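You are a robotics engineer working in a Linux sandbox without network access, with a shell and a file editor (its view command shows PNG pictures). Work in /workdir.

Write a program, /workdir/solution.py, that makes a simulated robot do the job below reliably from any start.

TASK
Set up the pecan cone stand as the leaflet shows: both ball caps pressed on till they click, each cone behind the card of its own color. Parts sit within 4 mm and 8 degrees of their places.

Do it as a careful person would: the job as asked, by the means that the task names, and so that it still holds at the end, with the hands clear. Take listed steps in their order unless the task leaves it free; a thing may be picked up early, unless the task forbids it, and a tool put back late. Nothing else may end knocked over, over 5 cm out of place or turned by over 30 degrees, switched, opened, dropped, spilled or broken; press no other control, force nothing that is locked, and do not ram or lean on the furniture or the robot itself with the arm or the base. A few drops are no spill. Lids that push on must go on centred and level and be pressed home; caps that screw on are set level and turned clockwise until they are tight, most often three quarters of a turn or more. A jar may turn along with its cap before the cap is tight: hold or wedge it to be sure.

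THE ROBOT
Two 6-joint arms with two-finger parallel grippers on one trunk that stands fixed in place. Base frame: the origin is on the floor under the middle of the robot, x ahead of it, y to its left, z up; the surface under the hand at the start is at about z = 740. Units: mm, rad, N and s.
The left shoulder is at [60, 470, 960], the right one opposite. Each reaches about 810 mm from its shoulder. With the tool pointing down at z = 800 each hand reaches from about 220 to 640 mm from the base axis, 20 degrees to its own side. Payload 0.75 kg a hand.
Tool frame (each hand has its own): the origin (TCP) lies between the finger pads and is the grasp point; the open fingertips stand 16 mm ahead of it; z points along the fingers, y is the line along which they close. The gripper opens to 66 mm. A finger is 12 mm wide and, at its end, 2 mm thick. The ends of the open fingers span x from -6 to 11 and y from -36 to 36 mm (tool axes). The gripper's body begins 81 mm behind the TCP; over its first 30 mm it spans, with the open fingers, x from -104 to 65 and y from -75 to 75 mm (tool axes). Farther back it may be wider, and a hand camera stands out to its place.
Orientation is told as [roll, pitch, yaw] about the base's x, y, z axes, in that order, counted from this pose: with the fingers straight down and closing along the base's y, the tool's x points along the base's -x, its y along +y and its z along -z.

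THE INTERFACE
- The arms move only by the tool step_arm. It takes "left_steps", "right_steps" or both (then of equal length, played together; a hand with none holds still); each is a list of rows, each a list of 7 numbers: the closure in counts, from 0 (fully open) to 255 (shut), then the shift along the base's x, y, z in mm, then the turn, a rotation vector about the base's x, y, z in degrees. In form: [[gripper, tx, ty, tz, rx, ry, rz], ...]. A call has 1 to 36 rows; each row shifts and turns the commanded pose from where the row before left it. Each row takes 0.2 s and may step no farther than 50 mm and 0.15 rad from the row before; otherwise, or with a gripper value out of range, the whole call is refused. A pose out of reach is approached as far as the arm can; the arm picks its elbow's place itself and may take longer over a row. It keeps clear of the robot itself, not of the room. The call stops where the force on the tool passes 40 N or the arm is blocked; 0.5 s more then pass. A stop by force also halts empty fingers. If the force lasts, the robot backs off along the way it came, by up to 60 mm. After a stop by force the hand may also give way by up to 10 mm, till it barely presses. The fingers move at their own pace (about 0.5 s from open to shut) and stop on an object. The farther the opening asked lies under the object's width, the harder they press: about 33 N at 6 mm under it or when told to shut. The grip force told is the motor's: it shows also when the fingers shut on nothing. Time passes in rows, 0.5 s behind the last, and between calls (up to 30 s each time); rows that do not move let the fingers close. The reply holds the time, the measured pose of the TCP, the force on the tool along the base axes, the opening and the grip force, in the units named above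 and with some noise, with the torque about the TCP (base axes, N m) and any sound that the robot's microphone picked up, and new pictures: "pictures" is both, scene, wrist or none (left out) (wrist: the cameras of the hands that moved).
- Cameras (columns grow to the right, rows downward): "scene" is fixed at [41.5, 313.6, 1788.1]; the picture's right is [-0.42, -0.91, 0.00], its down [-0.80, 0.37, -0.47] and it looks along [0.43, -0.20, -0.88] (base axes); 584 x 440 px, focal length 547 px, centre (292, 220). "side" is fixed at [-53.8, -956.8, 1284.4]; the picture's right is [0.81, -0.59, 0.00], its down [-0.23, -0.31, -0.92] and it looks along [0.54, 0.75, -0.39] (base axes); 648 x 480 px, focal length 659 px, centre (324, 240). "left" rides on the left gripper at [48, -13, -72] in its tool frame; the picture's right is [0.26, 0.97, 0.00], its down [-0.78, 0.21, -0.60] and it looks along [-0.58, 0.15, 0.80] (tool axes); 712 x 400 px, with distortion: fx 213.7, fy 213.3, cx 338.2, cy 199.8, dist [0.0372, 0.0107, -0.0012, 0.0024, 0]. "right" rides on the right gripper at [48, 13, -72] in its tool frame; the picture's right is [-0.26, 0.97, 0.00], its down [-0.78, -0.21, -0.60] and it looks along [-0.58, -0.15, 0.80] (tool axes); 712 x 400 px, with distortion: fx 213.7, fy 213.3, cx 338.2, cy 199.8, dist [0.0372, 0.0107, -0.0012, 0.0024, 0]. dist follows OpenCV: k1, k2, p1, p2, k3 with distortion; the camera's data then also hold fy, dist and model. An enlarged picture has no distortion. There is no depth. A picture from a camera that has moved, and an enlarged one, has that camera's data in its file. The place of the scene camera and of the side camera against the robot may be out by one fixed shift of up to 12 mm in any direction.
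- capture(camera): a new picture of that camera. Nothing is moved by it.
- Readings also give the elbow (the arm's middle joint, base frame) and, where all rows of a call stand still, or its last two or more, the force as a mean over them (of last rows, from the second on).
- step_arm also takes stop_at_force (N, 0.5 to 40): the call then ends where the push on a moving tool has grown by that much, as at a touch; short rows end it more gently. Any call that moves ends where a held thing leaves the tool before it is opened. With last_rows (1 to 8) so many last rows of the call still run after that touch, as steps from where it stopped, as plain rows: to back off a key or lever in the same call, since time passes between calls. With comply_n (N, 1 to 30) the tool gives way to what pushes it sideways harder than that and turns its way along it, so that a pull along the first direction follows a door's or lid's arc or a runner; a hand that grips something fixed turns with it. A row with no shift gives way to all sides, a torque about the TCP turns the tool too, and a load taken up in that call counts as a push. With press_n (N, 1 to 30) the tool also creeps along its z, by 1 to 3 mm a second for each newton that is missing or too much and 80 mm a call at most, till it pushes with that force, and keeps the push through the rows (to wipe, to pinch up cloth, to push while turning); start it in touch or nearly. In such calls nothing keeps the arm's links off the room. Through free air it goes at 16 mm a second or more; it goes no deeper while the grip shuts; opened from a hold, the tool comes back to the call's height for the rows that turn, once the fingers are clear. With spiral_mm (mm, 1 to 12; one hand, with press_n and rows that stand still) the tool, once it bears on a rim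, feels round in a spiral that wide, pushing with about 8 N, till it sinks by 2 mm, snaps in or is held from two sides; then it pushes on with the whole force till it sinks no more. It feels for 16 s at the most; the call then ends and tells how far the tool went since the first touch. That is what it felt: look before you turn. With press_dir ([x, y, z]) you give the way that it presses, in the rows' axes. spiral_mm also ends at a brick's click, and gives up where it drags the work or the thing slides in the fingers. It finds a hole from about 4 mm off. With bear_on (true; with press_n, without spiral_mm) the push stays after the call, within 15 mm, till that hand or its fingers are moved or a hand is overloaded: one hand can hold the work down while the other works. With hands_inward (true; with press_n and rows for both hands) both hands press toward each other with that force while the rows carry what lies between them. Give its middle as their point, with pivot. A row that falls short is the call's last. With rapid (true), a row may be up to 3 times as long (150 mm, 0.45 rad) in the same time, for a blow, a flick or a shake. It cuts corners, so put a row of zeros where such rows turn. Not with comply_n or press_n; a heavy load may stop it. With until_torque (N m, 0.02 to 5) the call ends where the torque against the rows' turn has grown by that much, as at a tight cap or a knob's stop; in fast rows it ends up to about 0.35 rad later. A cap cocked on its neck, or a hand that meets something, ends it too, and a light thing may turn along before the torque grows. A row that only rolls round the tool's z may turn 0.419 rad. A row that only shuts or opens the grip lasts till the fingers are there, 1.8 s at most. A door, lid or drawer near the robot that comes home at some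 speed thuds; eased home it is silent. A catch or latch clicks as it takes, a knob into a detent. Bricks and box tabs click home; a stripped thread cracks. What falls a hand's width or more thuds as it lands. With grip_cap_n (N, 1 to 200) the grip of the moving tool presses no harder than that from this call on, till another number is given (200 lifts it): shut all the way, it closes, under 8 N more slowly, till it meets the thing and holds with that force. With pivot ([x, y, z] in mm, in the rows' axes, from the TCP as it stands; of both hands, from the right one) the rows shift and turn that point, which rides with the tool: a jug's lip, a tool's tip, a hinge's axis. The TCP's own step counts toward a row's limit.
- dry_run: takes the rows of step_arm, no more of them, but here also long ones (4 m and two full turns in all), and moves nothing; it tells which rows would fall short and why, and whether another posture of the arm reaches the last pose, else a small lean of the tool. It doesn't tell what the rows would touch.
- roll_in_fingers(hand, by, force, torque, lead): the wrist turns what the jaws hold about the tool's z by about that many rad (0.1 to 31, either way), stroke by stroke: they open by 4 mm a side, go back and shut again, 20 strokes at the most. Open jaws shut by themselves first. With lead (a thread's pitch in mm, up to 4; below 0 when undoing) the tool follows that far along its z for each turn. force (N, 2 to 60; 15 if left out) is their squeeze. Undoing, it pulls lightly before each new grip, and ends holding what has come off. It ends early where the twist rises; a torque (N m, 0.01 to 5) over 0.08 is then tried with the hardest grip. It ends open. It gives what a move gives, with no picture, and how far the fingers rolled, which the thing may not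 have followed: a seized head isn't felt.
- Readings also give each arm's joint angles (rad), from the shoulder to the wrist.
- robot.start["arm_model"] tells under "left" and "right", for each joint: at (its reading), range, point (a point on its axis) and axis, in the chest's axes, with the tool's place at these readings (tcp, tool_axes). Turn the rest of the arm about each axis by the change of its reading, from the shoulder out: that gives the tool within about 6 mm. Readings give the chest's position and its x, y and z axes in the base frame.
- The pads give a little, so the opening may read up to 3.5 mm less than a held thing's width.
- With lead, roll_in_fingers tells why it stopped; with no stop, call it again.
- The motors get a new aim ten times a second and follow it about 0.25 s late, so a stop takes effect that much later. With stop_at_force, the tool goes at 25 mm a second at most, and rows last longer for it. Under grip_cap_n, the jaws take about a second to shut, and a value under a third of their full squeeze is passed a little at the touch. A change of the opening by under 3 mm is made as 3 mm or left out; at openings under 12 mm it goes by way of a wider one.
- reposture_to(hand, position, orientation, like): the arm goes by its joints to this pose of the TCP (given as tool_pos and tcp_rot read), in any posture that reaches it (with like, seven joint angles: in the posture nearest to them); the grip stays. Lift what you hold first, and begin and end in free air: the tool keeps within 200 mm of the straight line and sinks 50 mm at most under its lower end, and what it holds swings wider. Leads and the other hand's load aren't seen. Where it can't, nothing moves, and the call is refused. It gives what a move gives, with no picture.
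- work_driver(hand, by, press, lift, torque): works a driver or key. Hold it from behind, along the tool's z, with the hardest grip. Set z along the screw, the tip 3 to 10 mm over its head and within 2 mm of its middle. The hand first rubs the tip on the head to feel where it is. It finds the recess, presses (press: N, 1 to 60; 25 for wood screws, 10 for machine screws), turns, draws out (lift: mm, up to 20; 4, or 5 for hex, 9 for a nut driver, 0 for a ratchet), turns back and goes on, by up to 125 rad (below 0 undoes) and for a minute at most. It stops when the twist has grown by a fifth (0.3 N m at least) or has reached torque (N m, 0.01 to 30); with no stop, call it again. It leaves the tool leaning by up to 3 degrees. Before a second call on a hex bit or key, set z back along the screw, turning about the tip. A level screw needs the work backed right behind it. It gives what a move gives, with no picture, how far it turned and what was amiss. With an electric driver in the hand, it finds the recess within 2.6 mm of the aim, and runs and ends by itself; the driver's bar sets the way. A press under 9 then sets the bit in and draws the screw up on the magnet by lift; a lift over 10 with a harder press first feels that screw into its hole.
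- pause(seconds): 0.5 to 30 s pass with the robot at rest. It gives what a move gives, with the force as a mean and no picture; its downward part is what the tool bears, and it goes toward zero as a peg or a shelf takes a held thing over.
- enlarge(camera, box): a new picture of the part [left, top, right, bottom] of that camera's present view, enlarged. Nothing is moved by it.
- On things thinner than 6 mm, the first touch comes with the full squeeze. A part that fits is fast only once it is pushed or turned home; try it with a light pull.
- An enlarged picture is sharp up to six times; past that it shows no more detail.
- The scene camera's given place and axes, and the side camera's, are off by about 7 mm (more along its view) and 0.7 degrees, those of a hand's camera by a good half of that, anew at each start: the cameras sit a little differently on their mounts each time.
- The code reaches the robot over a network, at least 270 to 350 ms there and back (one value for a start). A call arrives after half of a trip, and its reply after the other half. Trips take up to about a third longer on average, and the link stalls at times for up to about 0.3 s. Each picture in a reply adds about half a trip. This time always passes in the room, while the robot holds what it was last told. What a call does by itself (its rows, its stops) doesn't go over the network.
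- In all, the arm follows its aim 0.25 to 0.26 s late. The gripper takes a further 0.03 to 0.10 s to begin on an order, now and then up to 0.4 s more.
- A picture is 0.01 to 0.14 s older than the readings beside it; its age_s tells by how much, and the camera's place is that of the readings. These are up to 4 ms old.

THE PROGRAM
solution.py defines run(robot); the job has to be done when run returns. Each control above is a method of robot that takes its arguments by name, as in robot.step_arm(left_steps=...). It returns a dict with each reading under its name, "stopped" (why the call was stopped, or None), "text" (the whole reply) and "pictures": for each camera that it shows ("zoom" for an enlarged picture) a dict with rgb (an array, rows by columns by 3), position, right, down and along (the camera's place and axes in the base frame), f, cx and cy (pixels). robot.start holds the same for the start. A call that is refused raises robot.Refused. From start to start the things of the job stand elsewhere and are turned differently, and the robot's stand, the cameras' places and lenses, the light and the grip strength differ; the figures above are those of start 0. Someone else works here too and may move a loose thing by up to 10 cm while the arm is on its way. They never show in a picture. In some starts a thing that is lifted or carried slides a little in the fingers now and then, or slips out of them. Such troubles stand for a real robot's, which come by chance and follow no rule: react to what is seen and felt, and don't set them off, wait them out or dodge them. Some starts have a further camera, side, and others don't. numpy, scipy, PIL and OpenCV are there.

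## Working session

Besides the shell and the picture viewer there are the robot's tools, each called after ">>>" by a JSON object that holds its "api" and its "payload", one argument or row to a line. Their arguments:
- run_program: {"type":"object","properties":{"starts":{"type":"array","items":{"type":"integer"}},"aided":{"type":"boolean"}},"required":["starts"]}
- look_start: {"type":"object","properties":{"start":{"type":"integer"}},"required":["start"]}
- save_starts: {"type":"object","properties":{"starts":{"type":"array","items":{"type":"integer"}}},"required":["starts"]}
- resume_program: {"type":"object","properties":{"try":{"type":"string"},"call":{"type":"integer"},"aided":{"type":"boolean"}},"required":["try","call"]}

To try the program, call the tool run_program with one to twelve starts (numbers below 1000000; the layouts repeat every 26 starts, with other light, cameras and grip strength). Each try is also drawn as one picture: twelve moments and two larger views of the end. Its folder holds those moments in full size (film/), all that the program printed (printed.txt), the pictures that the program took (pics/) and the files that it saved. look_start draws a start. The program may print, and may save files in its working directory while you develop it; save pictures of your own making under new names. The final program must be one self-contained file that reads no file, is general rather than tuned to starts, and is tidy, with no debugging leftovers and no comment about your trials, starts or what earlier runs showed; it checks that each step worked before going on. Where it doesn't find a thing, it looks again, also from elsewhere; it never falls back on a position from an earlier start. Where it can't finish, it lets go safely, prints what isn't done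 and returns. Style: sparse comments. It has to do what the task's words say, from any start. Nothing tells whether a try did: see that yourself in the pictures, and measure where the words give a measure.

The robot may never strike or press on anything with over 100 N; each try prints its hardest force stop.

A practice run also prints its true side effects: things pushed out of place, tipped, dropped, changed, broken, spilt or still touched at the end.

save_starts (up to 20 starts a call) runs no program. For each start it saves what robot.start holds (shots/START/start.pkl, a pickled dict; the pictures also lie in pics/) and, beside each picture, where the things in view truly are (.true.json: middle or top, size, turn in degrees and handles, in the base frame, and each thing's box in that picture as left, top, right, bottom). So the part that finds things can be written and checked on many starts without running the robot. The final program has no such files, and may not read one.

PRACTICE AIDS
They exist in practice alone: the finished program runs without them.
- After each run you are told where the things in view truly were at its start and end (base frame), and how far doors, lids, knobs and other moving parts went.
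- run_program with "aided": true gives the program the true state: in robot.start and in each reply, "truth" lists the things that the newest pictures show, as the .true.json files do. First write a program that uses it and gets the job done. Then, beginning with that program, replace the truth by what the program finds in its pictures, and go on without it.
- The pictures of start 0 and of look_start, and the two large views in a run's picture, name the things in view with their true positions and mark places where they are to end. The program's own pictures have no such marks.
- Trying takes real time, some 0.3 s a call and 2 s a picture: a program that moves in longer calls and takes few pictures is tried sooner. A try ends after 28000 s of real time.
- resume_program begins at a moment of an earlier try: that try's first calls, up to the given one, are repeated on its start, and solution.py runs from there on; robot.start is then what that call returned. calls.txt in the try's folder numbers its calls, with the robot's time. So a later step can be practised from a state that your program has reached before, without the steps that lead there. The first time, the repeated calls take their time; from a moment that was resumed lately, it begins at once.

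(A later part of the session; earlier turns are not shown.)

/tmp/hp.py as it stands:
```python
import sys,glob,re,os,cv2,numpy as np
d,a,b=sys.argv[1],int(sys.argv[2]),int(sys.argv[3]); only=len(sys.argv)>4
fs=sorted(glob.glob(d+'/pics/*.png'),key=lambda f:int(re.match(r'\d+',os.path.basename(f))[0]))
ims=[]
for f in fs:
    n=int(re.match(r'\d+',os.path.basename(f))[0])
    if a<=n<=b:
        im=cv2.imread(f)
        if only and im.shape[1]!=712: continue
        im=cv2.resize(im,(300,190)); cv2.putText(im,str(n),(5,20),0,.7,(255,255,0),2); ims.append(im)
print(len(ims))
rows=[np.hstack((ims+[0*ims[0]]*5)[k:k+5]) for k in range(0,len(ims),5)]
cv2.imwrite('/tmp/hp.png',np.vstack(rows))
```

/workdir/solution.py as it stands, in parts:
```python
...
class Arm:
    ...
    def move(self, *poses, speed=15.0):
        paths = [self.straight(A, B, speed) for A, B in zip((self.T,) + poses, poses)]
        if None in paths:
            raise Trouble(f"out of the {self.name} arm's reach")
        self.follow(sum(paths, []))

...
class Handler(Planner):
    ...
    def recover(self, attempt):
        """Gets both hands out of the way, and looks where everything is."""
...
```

```bash
cd /workdir; export OMP_NUM_THREADS=1 PYTHONPATH=$PYTHONPATH:/workdir/dev; python3 /tmp/hp.py runs/047_start169003 925 1300 x; sed -n 125,245p src/j_job.py; sed -n 355,460p src/j_job.py; sed -n 40,128p src/i_skill.py; sed -n 196,236p src/i_skill.py
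```

```text
41
            stops, ends = self.stops(thing, keep_clear=keep_clear), self.stances(thing, [site @ place.seat])
            plans.append((self.by_table(self.starts(thing), stops, ends), thing))
        plan, thing = min(plans, key=lambda some: some[0][0])
        return self.shift(thing, LIFTS[thing.kind], plan) or any(self.make_handy(t, None) for _, t in plans)

    def fill(self, place):
        """Does the next move that gets a part to its place; tells whether it is there."""
        if self.base not in self.things:
            raise Trouble("the stand isn't to be found")
        for thing, *_ in self.lost:
            if thing.fallen and thing.kind == place.kind and self.troubles < 3:
                raise Trouble(f"the {thing} isn't to be found")
        holders = lambda: [arm for arm in self.arms.values() if arm.held]
        if len(holders()) != 1 or self.troubles % 2 == 0 or holders()[0].held.facing is not None:
            self.empty_hands()
            if place.kind == "card":
                self.name_cards()
            if self.already_there(place):
                return True
            parts = self.parts_for(place)
            astray = [t for t in parts if t.fallen or toppled(t)]
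            free = all(gap(t, Thing(place.kind, T=place.goal()), 1) > 0 for t in astray)
            if not (self.fetch(astray, place) or free and self.fetch([t for t in parts if t not in astray], place)):
                raise Trouble(f"no part can be got to the place of the {place.name}")
        return any(self.put_up(arm, place) for arm in holders())

    def name_cards(self):
        """Tells the cards apart by the hues in which they show; one that has hardly shown is looked at first."""
        cards = [card for card in self.all("card") if not card.paint]
        for card, turn, arm in product(cards, (-90, 90), self.arms.values()):
            if sum(map(len, card.tones)) < 120:
                heading = deg(yaw_of(card.T)) + turn
                with suppress(Trouble):
                    self.travel(arm, pointing(card.middle + rz(rad(heading)) @ [-90, 0, 130], heading))
                    self.look([arm.name], surroundings(card, 60), {card: 2})
        hues = {card: np.median(np.vstack([np.zeros(3), *card.tones]), 0) for card in cards}
        for paint, tint in (("red", Y), ("blue", Z), ("green", -Y - Z))[:len(hues)]:
            card = max(hues, key=lambda card: hues[card] @ tint)
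            card.paint = paint
            del hues[card]

    def already_there(self, place):
        """Has a close look at what was left at a place or fell into it; tells whether that sits well."""
        for thing in self.all(place.kind, place.paint):
            if thing.fallen and place.holds(thing, 1.5):
                self.leave(thing, place)
        for thing in self.left_at(place):
            stances = self.stances(thing, [place.entry()])
            cost, arm, hold, _ = self.direct(stances, stances)
            if cost < np.inf:
                arm.set_fingers(LIFTS[thing.kind].opening)
                self.travel(arm, raised(place.entry() @ hold, LIFTS[thing.kind].rise))
                if self.settle(arm, place, thing):
                    return True
        return False

    def ends(self, thing, place, grips=None):
        return self.stances(thing, [place.entry()], grips, FITS[place.kind][0] + 8)

    def fetch(self, parts, place):
        """Gets one of the parts into a hand that can put it up, or a step nearer to that; tells whether it could."""
        rolled = [t for t in parts if t.facing is not None]
        if rolled == parts:
            return any(way(cap, place) for way in (self.right_cap, self.make_room) for cap in rolled)
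        parts = [t for t in parts if t not in rolled]
        plans = [(*self.direct(self.starts(t, grips), self.ends(t, place, grips)), t, grips)
                 for t in parts for grips in lifts(t)]
        if any(plan[0] < np.inf for plan in plans):
            _, arm, hold, _, thing, grips = min(plans, key=lambda plan: plan[0])
            self.take(arm, thing, hold, grips)
            return True
        ways = self.pass_on, self.turn_round, self.clear_away, self.reach_for, self.make_handy
        ways = *ways[::1 if self.troubles < 4 else -1], self.make_room
        return any(way(thing, place) for way in ways for thing in parts)

    def pass_on(self, thing, place):
        """Takes a thing up and hands it to the other arm."""
        return any(self.relay(thing, self.starts(thing, grips), self.ends(thing, place)) for grips in lifts(thing))

    def turn_round(self, thing, place):
        """Lays a thing down where it can be taken with a hold that suits its place."""
        plan = lambda grips: self.by_table(self.starts(thing, grips), self.stops(thing, grips),
                                           self.ends(thing, place, grips))
        return thing.kind != "card" and any(self.shift(thing, grips, plan(grips)) for grips in lifts(thing))

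    def clear_away(self, thing, place):
        """Lays a thing that has fallen awkwardly flat on the table, within reach of the arm that needs it."""
        if not (thing.fallen or toppled(thing)):
            return False
        poses, extra = self.free_spots(thing)
        ends = self.ends(thing, place)[::-1 if toppled(thing) else 1]
        stops = self.stances(thing, poses, lifts(thing)[0])
        extra += np.min([stop.best.min(1) + end.least() for stop, end in zip(stops, ends)], 0)
        plan = lambda grips: self.direct(self.starts(thing, grips), self.stances(thing, poses, grips, extra=extra))
        return any(self.shift(thing, grips, plan(grips)) for grips in lifts(thing) + SPARE.get(thing.kind, []))

    def reach_for(self, thing, place):
        """Tips a far sign into the fingers of one arm and hands it to the other."""
        if thing.kind != "sign" or toppled(thing):
            return False
        options = [(self.stances(thing, [thing.T @ tip], FAR_OFF, slant=0.9), tip) for tip in TIPS]
        options.sort(key=lambda option: min(some.best.min() for some in option[0]))
        ends = self.ends(thing, place)
        return any(self.relay(thing, starts, ends, tip) for starts, tip in options)

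    def make_handy(self, thing, _):
        """Slides a thing that lies too far off or too close to the robot to be lifted."""
        def worth(poses):
            costs = np.min([some.best.min(1) for some in self.stances(thing, poses)], 0)
            return np.where(footprint(thing, poses)[..., 0].min(1) > PLATFORM + 65, 3 * costs, np.inf)

        if thing.kind not in SLIDES or thing.on is not None or thing.fallen or toppled(thing):
            return False
        way = self.way_over_table(thing, worth)
        return way is not None and self.slide(thing, way)

    def make_room(self, thing, _):
        """Lays the nearest of the loose parts round a thing elsewhere."""
        loose = [t for t in self.things if t.kind in MOVABLE and t is not thing and (t.on is None or t.fallen)]
        near = sorted((t for t in loose if gap(t, thing, 70) < 70), key=lambda t: gap(t, thing, 70))
        return any(self.move_aside([t], self.base.T, [body(0.0, 0.0, surroundings(thing, 90))]) for t in near)
                break

    def set_aside(self, arm):
        """Lays the held thing on the table; what doesn't stand by itself goes back into the rack."""
        thing, rack = arm.held, Place("rack", "rack", None)
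        if thing.kind in ("board", "card") and not toppled(thing) and self.all("rack"):
            rack.thing = self.all("rack")[0]
            self.put_up(arm, Place("rack", thing.kind, thing.paint, (rack, thing.home)))
        else:
            poses, extra = self.free_spots(thing)
            self.lay(arm, self.best_stance(arm, poses, 0, extra))

    def put_down(self, arm):
        """Lowers the held thing onto a free part of the table, however it sits in the fingers."""
        thing, T = arm.held, self.parks[arm.name]
        P = apply(T, np.vstack([apply(arm.grip, thing.shape.wires), TIP]))
        for spot in self.free_spots(thing)[0][::50]:
            with suppress(Trouble):
                if arm.held and not arm.has_dropped:
                    self.travel(arm, at(*spot[:2, 3] - P[:, :2].mean(0), TABLE + 25 - P[:, 2].min()) @ T)
                    arm.move(raised(arm.T, -23), speed=4)
                    self.lose(thing)
                    self.let_go(arm)

    def empty_hands(self):
        for arm in [arm for arm in self.arms.values() if arm.held]:
            try:
                self.set_aside(arm)
            except Trouble:
                self.back_off(arm)
                if arm.held:
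                    self.put_down(arm)
                raise

    def persist(self, move, *arguments):
        """Repeats a move, recovering from what goes wrong, till it tells that its step is done."""
        self.troubles, self.setbacks, upset = 0, [], False
        for _ in range(20):
            try:
                if upset:
                    self.recover(self.troubles - 1)
                upset = False
                if move(*arguments):
                    return
            except (Trouble, self.robot.Refused, np.linalg.LinAlgError) as trouble:
                print(f"{trouble}; looking again")
                self.troubles, upset = self.troubles + 1, True
                self.setbacks += [arm.T for arm in self.arms.values()]
                if self.troubles > 8:
                    raise
        raise Trouble("many moves led nowhere")

    def inspect(self):
        """Looks the stand over from its front, and frees the places whose parts are amiss; tells whether none is."""
        arm = min(self.arms.values(), key=lambda arm: apply(inv(self.base.T), shoulder(arm.side))[1])
        self.park(self.other(arm))
        toward = deg(yaw_of(self.base.T)) + 90
        for back, height, lean in ((380, 250, 60), (330, 270, 55), (260, 250, 45), (160, 260, 20)):
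            with suppress(Trouble):
                self.travel(arm, pointing(apply(self.base.T, (0, -back, height)), toward, lean, toward))
                break
        P = round_about(self.base.T[:3, 3], 130, 245)
        views = [self.snap(camera, P) for camera in (arm.name, *self.fixed)]
        self.park(arm)
        views += [self.snap(camera, P) for camera in self.fixed]
        self.fit(views, {self.base: 2})
        amiss = []
        for place in self.places:
            thing = place.thing
            others = [t for t in self.things if t is not thing]
            sure = support([Trace(view, [thing], others) for view in views])
            if not place.holds(thing, 1.2) if sure > 0.4 else share_shown(views, [thing], others) > 0.3:
                amiss.append(place)
        for place in amiss:
            print(f"the {place.name} seems out of place")
            place.thing = None
        return not amiss

    def assemble(self):
        self.persist(self.survey)
        self.persist(self.bring_base)
        for _ in range(3):
            for place in self.places:
                if not place.thing:
                    self.persist(self.fill, place)
            if self.inspect():
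                return

    def stand_down(self):
        """Lets go of everything and gets the hands clear."""
        for move in (self.back_off, self.set_aside, self.put_down, self.park):
            for arm in self.arms.values():
                if arm.held or move in (self.back_off, self.park):
                    with suppress(Trouble, self.robot.Refused):
                        move(arm)


def run(robot):
    job = Job(robot)
    try:
        job.assemble()
    except Exception as trouble:
        print(f"giving up: {trouble}")
        job.stand_down()
    undone = [place.name for place in job.places if not place.thing]
    undone += [f"the click of the {p.name}" for p in job.places if p.kind == "cap" and p.thing and not p.thing.fast]
                return

    def grasp(self, arm, thing, hold, grips):
        arm.set_fingers(grips.opening)
        above = lambda: raised(thing.T @ hold, grips.rise)
        self.travel(arm, above())
        self.make_sure_of(thing, arm, apply(thing.T @ hold, TIP))
        goal = aim = raised(thing.T @ hold, -grips.sink)
        leeway = {"sign": 1.7, "cone": 1.4}.get(thing.kind, 1.0)
        for tolerance in (2.2, 3, 4):
            self.line_up(arm, above, [TIP], leeway, grips.rise)
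            arm.move(aim, speed=8)
            miss = arm.miss(goal, TIP)
            if norm(miss) < tolerance * leeway:
                if thing.shape.radius > 100:
                    # the fingers wouldn't notice if a long thing had been moved along itself meanwhile
                    self.make_sure_of(thing, arm, apply(arm.T, TIP))
                return self.shut_on(arm, thing, hold, grips)
            if norm(miss) > 7 * leeway:
                break
            aim = at(*np.clip(0.5 * miss, -2.5, 2.5)) @ goal
            arm.move(above(), speed=10)
        raise Trouble(f"the fingers don't get down round the {thing}")

    def shut_on(self, arm, thing, hold, grips):
        if grips.sink:
            arm.touch_down()
        elif arm.load > 8:
            arm.move(raised(arm.T, 1.5))
        slip = untwist(inv(arm.T) @ thing.T @ hold, TIP) * [1, 0, 1, 0, 1, 0]
        arm.set_fingers(0, grips.force)
        if not max(grips.width - 4.5, 0.2) < arm.width < grips.width + 3:
            raise Trouble(f"the fingers missed the {thing}")
        arm.grips, arm.least_width = grips, 0.7 * arm.width - 0.2
        arm.hold(thing, twist(slip, TIP) @ inv(hold))

    def take(self, arm, thing, hold, grips, tip=UPRIGHT):
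        thing.berths = [thing.T]
        self.grasp(arm, thing, tip @ hold, grips)
        arm.hold(thing, arm.grip @ tip)
        arm.move(raised(arm.T, 13), speed=4)
        arm.move(raised(arm.T, grips.rise - 10), speed=10)

    def let_go(self, arm):
        arm.held = None
        arm.set_fingers(arm.grips.opening)
        arm.move(raised(arm.T, arm.grips.rise), speed=10)

    def shift(self, thing, grips, plan):
        """Takes a thing to the stop that a plan gives, if there is one; tells whether there was."""
        cost, arm, hold, stop = plan
        if cost < np.inf:
            self.take(arm, thing, hold, grips)
            self.lay(arm, stop)
        return cost < np.inf

    def held_stances(self, arm, poses, rise, extra):
        grips = copy(arm.grips)
        grips.poses, grips.costs = inv(arm.grip)[None], np.zeros(1)
        return Stances(self, arm, arm.held, poses, grips, max(rise, grips.rise), extra)

    def best_stance(self, arm, poses, rise, extra=0.0):
        """Of these poses for the held thing and of the turns that leave it looking the same, takes the handiest."""
        stances = self.held_stances(arm, poses, rise, extra)
        if stances.least() == np.inf:
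            raise Trouble(f"the {arm.held} sits awkwardly in the fingers")
        p = stances.best.argmin()
        arm.hold(arm.held, inv(stances.hold(p, 0)))
        return poses[p]

    def watch_held(self, arm, P, others=(), play=3, thorough=False):
        self.sight([arm.name, *self.fixed], P, dict.fromkeys([arm.held, *others], play), thorough)

    def lay(self, arm, T):
        thing = arm.held
        self.best_stance(arm, [T], 0)
        tool = lambda height: raised(T, height) @ inv(arm.grip)
        self.travel(arm, tool(25))
        P = surroundings(Thing(thing.kind, T=T), 35)
        self.watch_held(arm, P)
        self.line_up(arm, lambda: tool(12), [TIP], 2.0)
        arm.move(tool(-2), speed=4)
        thing.T, thing.on = T, None
        for under in self.all(thing.kind):
            if norm(T[:3, 3] - raised(under.T, 10)[:3, 3]) < 15 and T[2, 3] > under.T[2, 3] + 5:
                thing.sit(under, inv(under.T) @ raised(at(*T[:2, 3], TABLE, yaw_of(T)), 10), sliding(1.5, 0.8))
        self.let_go(arm)
        self.sight([arm.name], P, {thing: 5})

        self.look_about(views, turn)
        if self.review(views):
            self.look_about(views, turn)

    def relay(self, thing, starts, ends, tip=UPRIGHT):
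        """Takes a thing up and hands it to the other arm, if that gets it to its end; tells whether it does."""
        cost, arm, hold, meeting, holds = self.by_hand(thing, starts, ends)
        if cost < np.inf:
            self.take(arm, thing, hold, starts[0].grips, tip)
            self.hand_over(arm, meeting, holds)
        return cost < np.inf

    def hand_over(self, giver, T, holds):
        """Takes the held thing to T, where the other hand takes it over."""
        thing, taker, grips = giver.held, self.other(giver), giver.grips
        given, taken = holds
        turn = min(grips.turns, key=lambda turn: norm(turn @ inv(giver.grip) - given))
        giver.hold(thing, giver.grip @ inv(turn))
        self.travel(giver, T @ inv(giver.grip))
        taker.set_fingers(LIFTS[thing.kind].opening)
        before = lambda: backed(thing.T @ taken, 45)
        self.travel(taker, before(), giving_way=False)
        P = round_about(thing.middle, 130)
        self.sight([taker.name, giver.name], P, {thing: 3})
        self.line_up(taker, before, [TIP], 1.5)
        aim = thing.T @ taken
        for _ in range(4):
            taker.move(aim, speed=8)
            miss = taker.miss(thing.T @ taken, TIP)
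            if norm(miss) < thing.shape.box_half.min() + 0.5:
                break
            aim = at(*np.clip(0.6 * miss, -2.5, 2.5)) @ aim
        with suppress(Trouble):
            # this is stopped if it pulls the thing out of the giver's fingers, which does no harm
            taker.set_fingers(0, LIFTS[thing.kind].force)
        self.shut_on(taker, thing, taken, LIFTS[thing.kind])
        giver.held, thing.rest = None, 0
        giver.set_fingers(grips.opening)
        giver.move(backed(giver.T, 60), speed=12)
        self.park(giver)
```

View /tmp/hp.png

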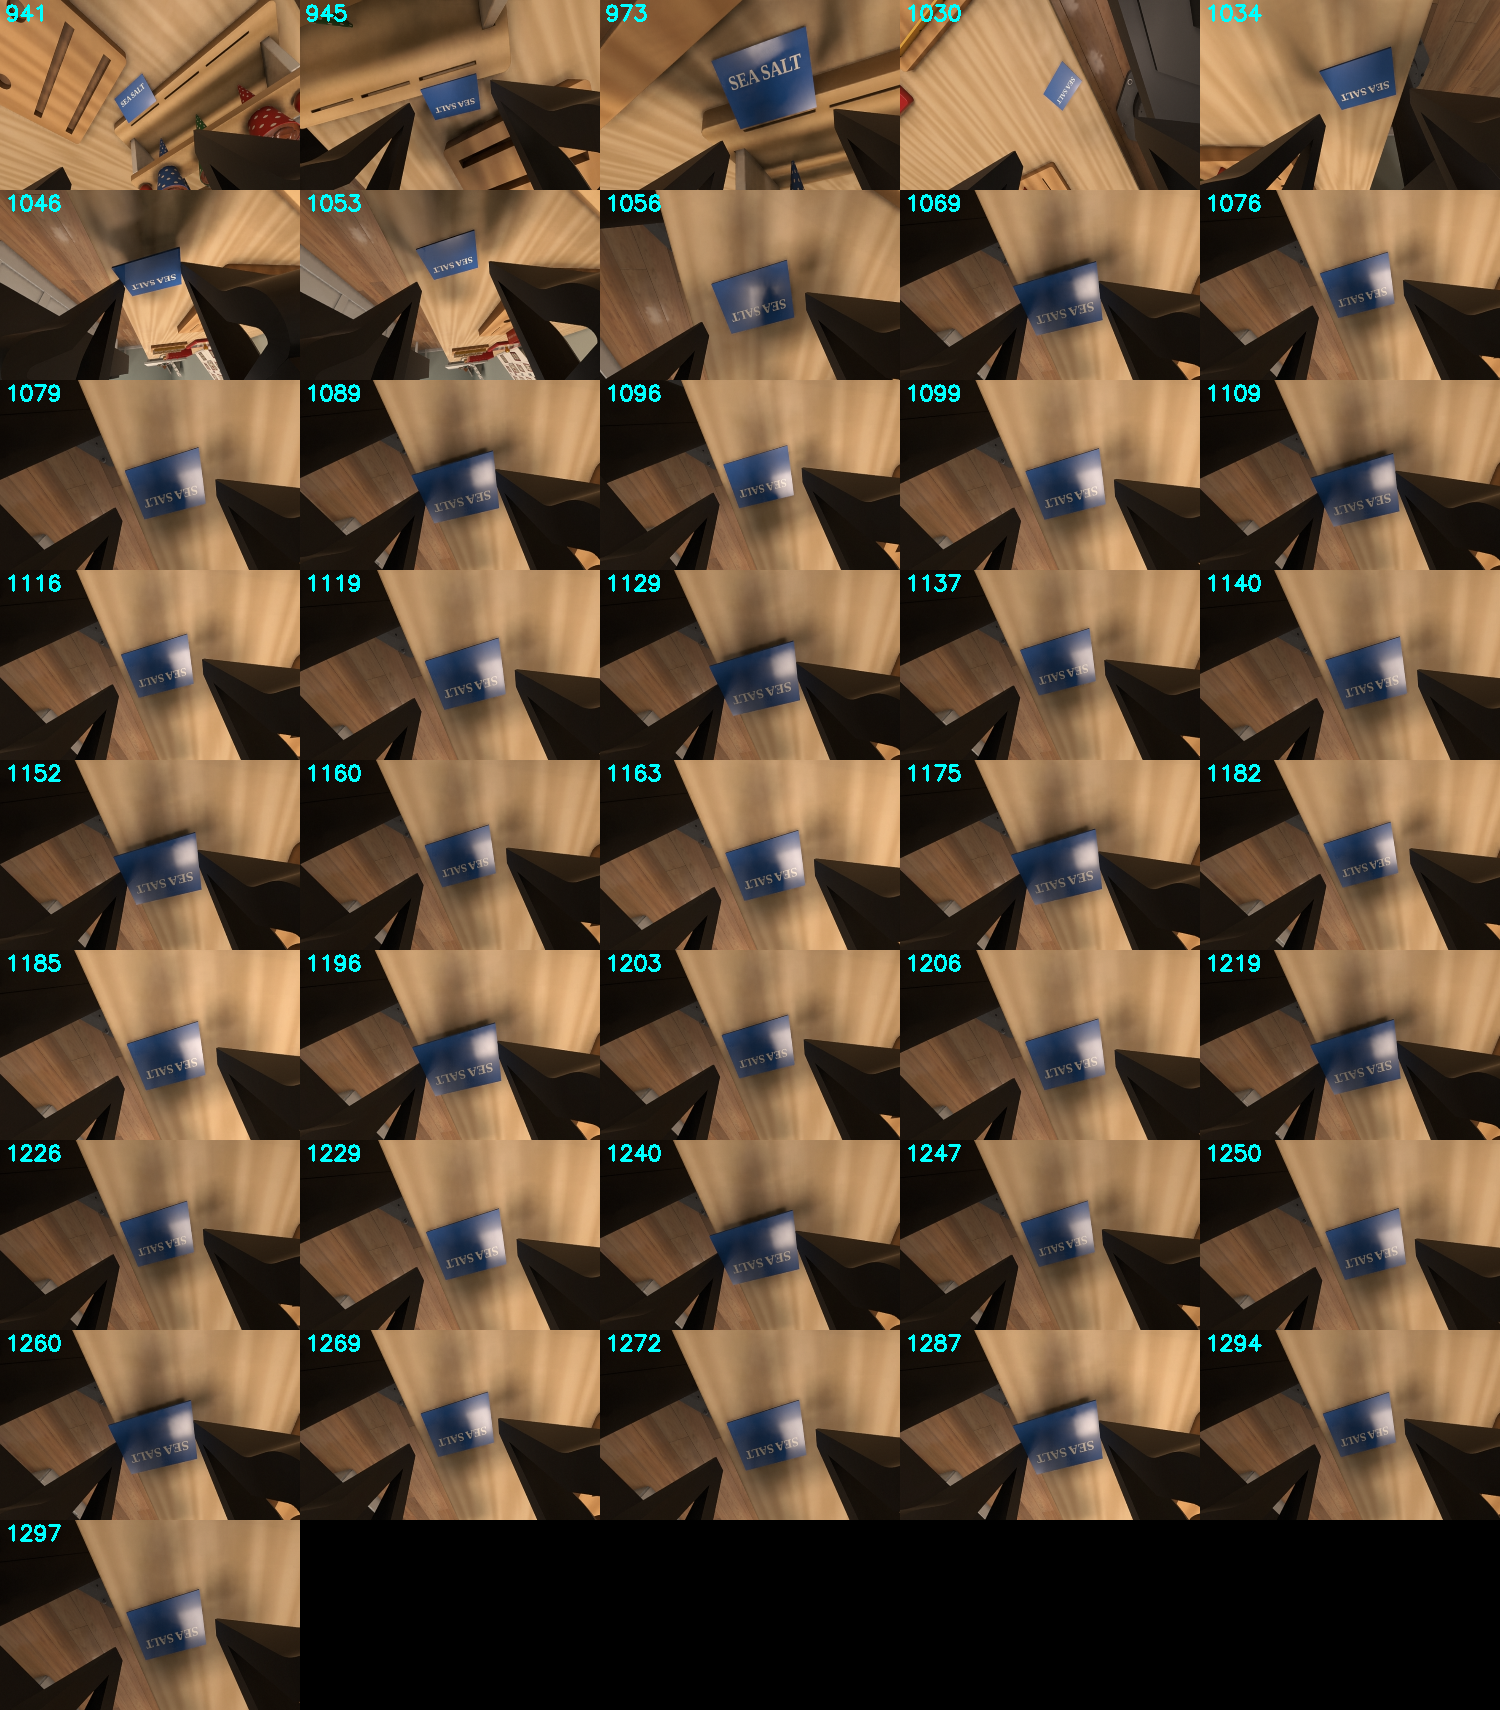

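```bash
cd /workdir; export OMP_NUM_THREADS=1 PYTHONPATH=$PYTHONPATH:/workdir/dev; grep -n "upset\|self.troubles" src/*.py
python3 - <<'E'
p='src/j_job.py'; s=open(p).read()
def sub(a,b):
    global s
    assert s.count(a)==1,a
    s=s.replace(a,b)
sub("ways = *ways[::1 if self.troubles < 4 else -1], self.make_room","ways = *ways[::-1 if self.upset and self.troubles > 3 else 1], self.make_room")
sub("self.troubles, self.setbacks, upset = 0, [], False","self.troubles, self.setbacks, self.upset = 0, [], False")
sub("""                if upset:
                    self.recover(self.troubles - 1)
                upset = False
                if move(*arguments):
                    return
""","""                if self.upset:
                    self.recover(self.troubles - 1)
                if move(*arguments):
                    return
                self.upset = False
""")
sub("self.troubles, upset = self.troubles + 1, True","self.troubles, self.upset = self.troubles + 1, True")
open(p,'w').write(s)
E
sed -n 64,71p src/j_job.py; python3 dev/mk.py; diff /tmp/solution_047.py solution.py
```

```text
src/c_parts.py:129:    def upset(self):
src/f_sight.py:103:            thing.upset()
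src/f_sight.py:158:                thing.upset()
src/j_job.py:69:        self.troubles = 0
src/j_job.py:135:            if thing.fallen and thing.kind == place.kind and self.troubles < 3:
src/j_job.py:138:        if len(holders()) != 1 or self.troubles % 2 == 0 or holders()[0].held.facing is not None:
src/j_job.py:197:        ways = *ways[::1 if self.troubles < 4 else -1], self.make_room
src/j_job.py:276:            thing.upset()
src/j_job.py:391:        self.troubles, self.setbacks, upset = 0, [], False
src/j_job.py:394:                if upset:
src/j_job.py:395:                    self.recover(self.troubles - 1)
src/j_job.py:396:                upset = False
src/j_job.py:401:                self.troubles, upset = self.troubles + 1, True
src/j_job.py:403:                if self.troubles > 8:

class Job(Handler):
    def __init__(self, robot):
        super().__init__(robot)
        self.ground, self.places = leaflet_steps()
        self.troubles = 0

    @property
2843 lines
2579c2579
<         ways = *ways[::1 if self.troubles < 4 else -1], self.make_room
---
>         ways = *ways[::-1 if self.upset and self.troubles > 3 else 1], self.make_room
2773c2773
<         self.troubles, self.setbacks, upset = 0, [], False
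---
>         self.troubles, self.setbacks, self.upset = 0, [], False
2776c2776
<                 if upset:
---
>                 if self.upset:
2778d2777
<                 upset = False
2780a2780
>                 self.upset = False
2783c2783
<                 self.troubles, upset = self.troubles + 1, True
---
>                 self.troubles, self.upset = self.troubles + 1, True
```

```bash
cd /workdir; export OMP_NUM_THREADS=1 PYTHONPATH=$PYTHONPATH:/workdir/dev; sed -i 's/self\.upset/self.shaken/g; s/^        self\.troubles = 0$/        self.troubles, self.shaken = 0, False/' src/j_job.py; grep -n "shaken" src/*.py; python3 dev/mk.py; diff /tmp/solution_047.py solution.py; timeout 150 python3 dev/dry.py 3 2>&1 | tail -5; cp solution.py /tmp/solution_048.py
```

```text
src/j_job.py:69:        self.troubles, self.shaken = 0, False
src/j_job.py:197:        ways = *ways[::-1 if self.shaken and self.troubles > 3 else 1], self.make_room
src/j_job.py:391:        self.troubles, self.setbacks, self.shaken = 0, [], False
src/j_job.py:394:                if self.shaken:
src/j_job.py:398:                self.shaken = False
src/j_job.py:401:                self.troubles, self.shaken = self.troubles + 1, True
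2843 lines
2451c2451
<         self.troubles = 0
---
>         self.troubles, self.shaken = 0, False
2579c2579
<         ways = *ways[::1 if self.troubles < 4 else -1], self.make_room
---
>         ways = *ways[::-1 if self.shaken and self.troubles > 3 else 1], self.make_room
2773c2773
<         self.troubles, self.setbacks, upset = 0, [], False
---
>         self.troubles, self.setbacks, self.shaken = 0, [], False
2776c2776
<                 if upset:
---
>                 if self.shaken:
2778d2777
<                 upset = False
2780a2780
>                 self.shaken = False
2783c2783
<                 self.troubles, upset = self.troubles + 1, True
---
>                 self.troubles, self.shaken = self.troubles + 1, True
3 ok 40s calls 395 rows 3563 pics 305
   L:shelf10 lay(271,352,0) L:shelf10 lay(282,352,10) L:base30w10.4 slid(522,54,-109) L:base15w10.4 slid(387,24,-19) R:board30 >30 R:board10 >10 L:shelf10 >10 L:shelf10 >10 R:cap0 >0 R:cap20 >20 L:cone29 >50 L:cone29 >50 L:cone29 >50 R:post30 >30 R:post40 >40 R:sign30 hand >30 L:cone1 >80 L:cone9 >70 L:cone9 >70 R:card20 >24 R:card10 >16 R:card20 >24
```

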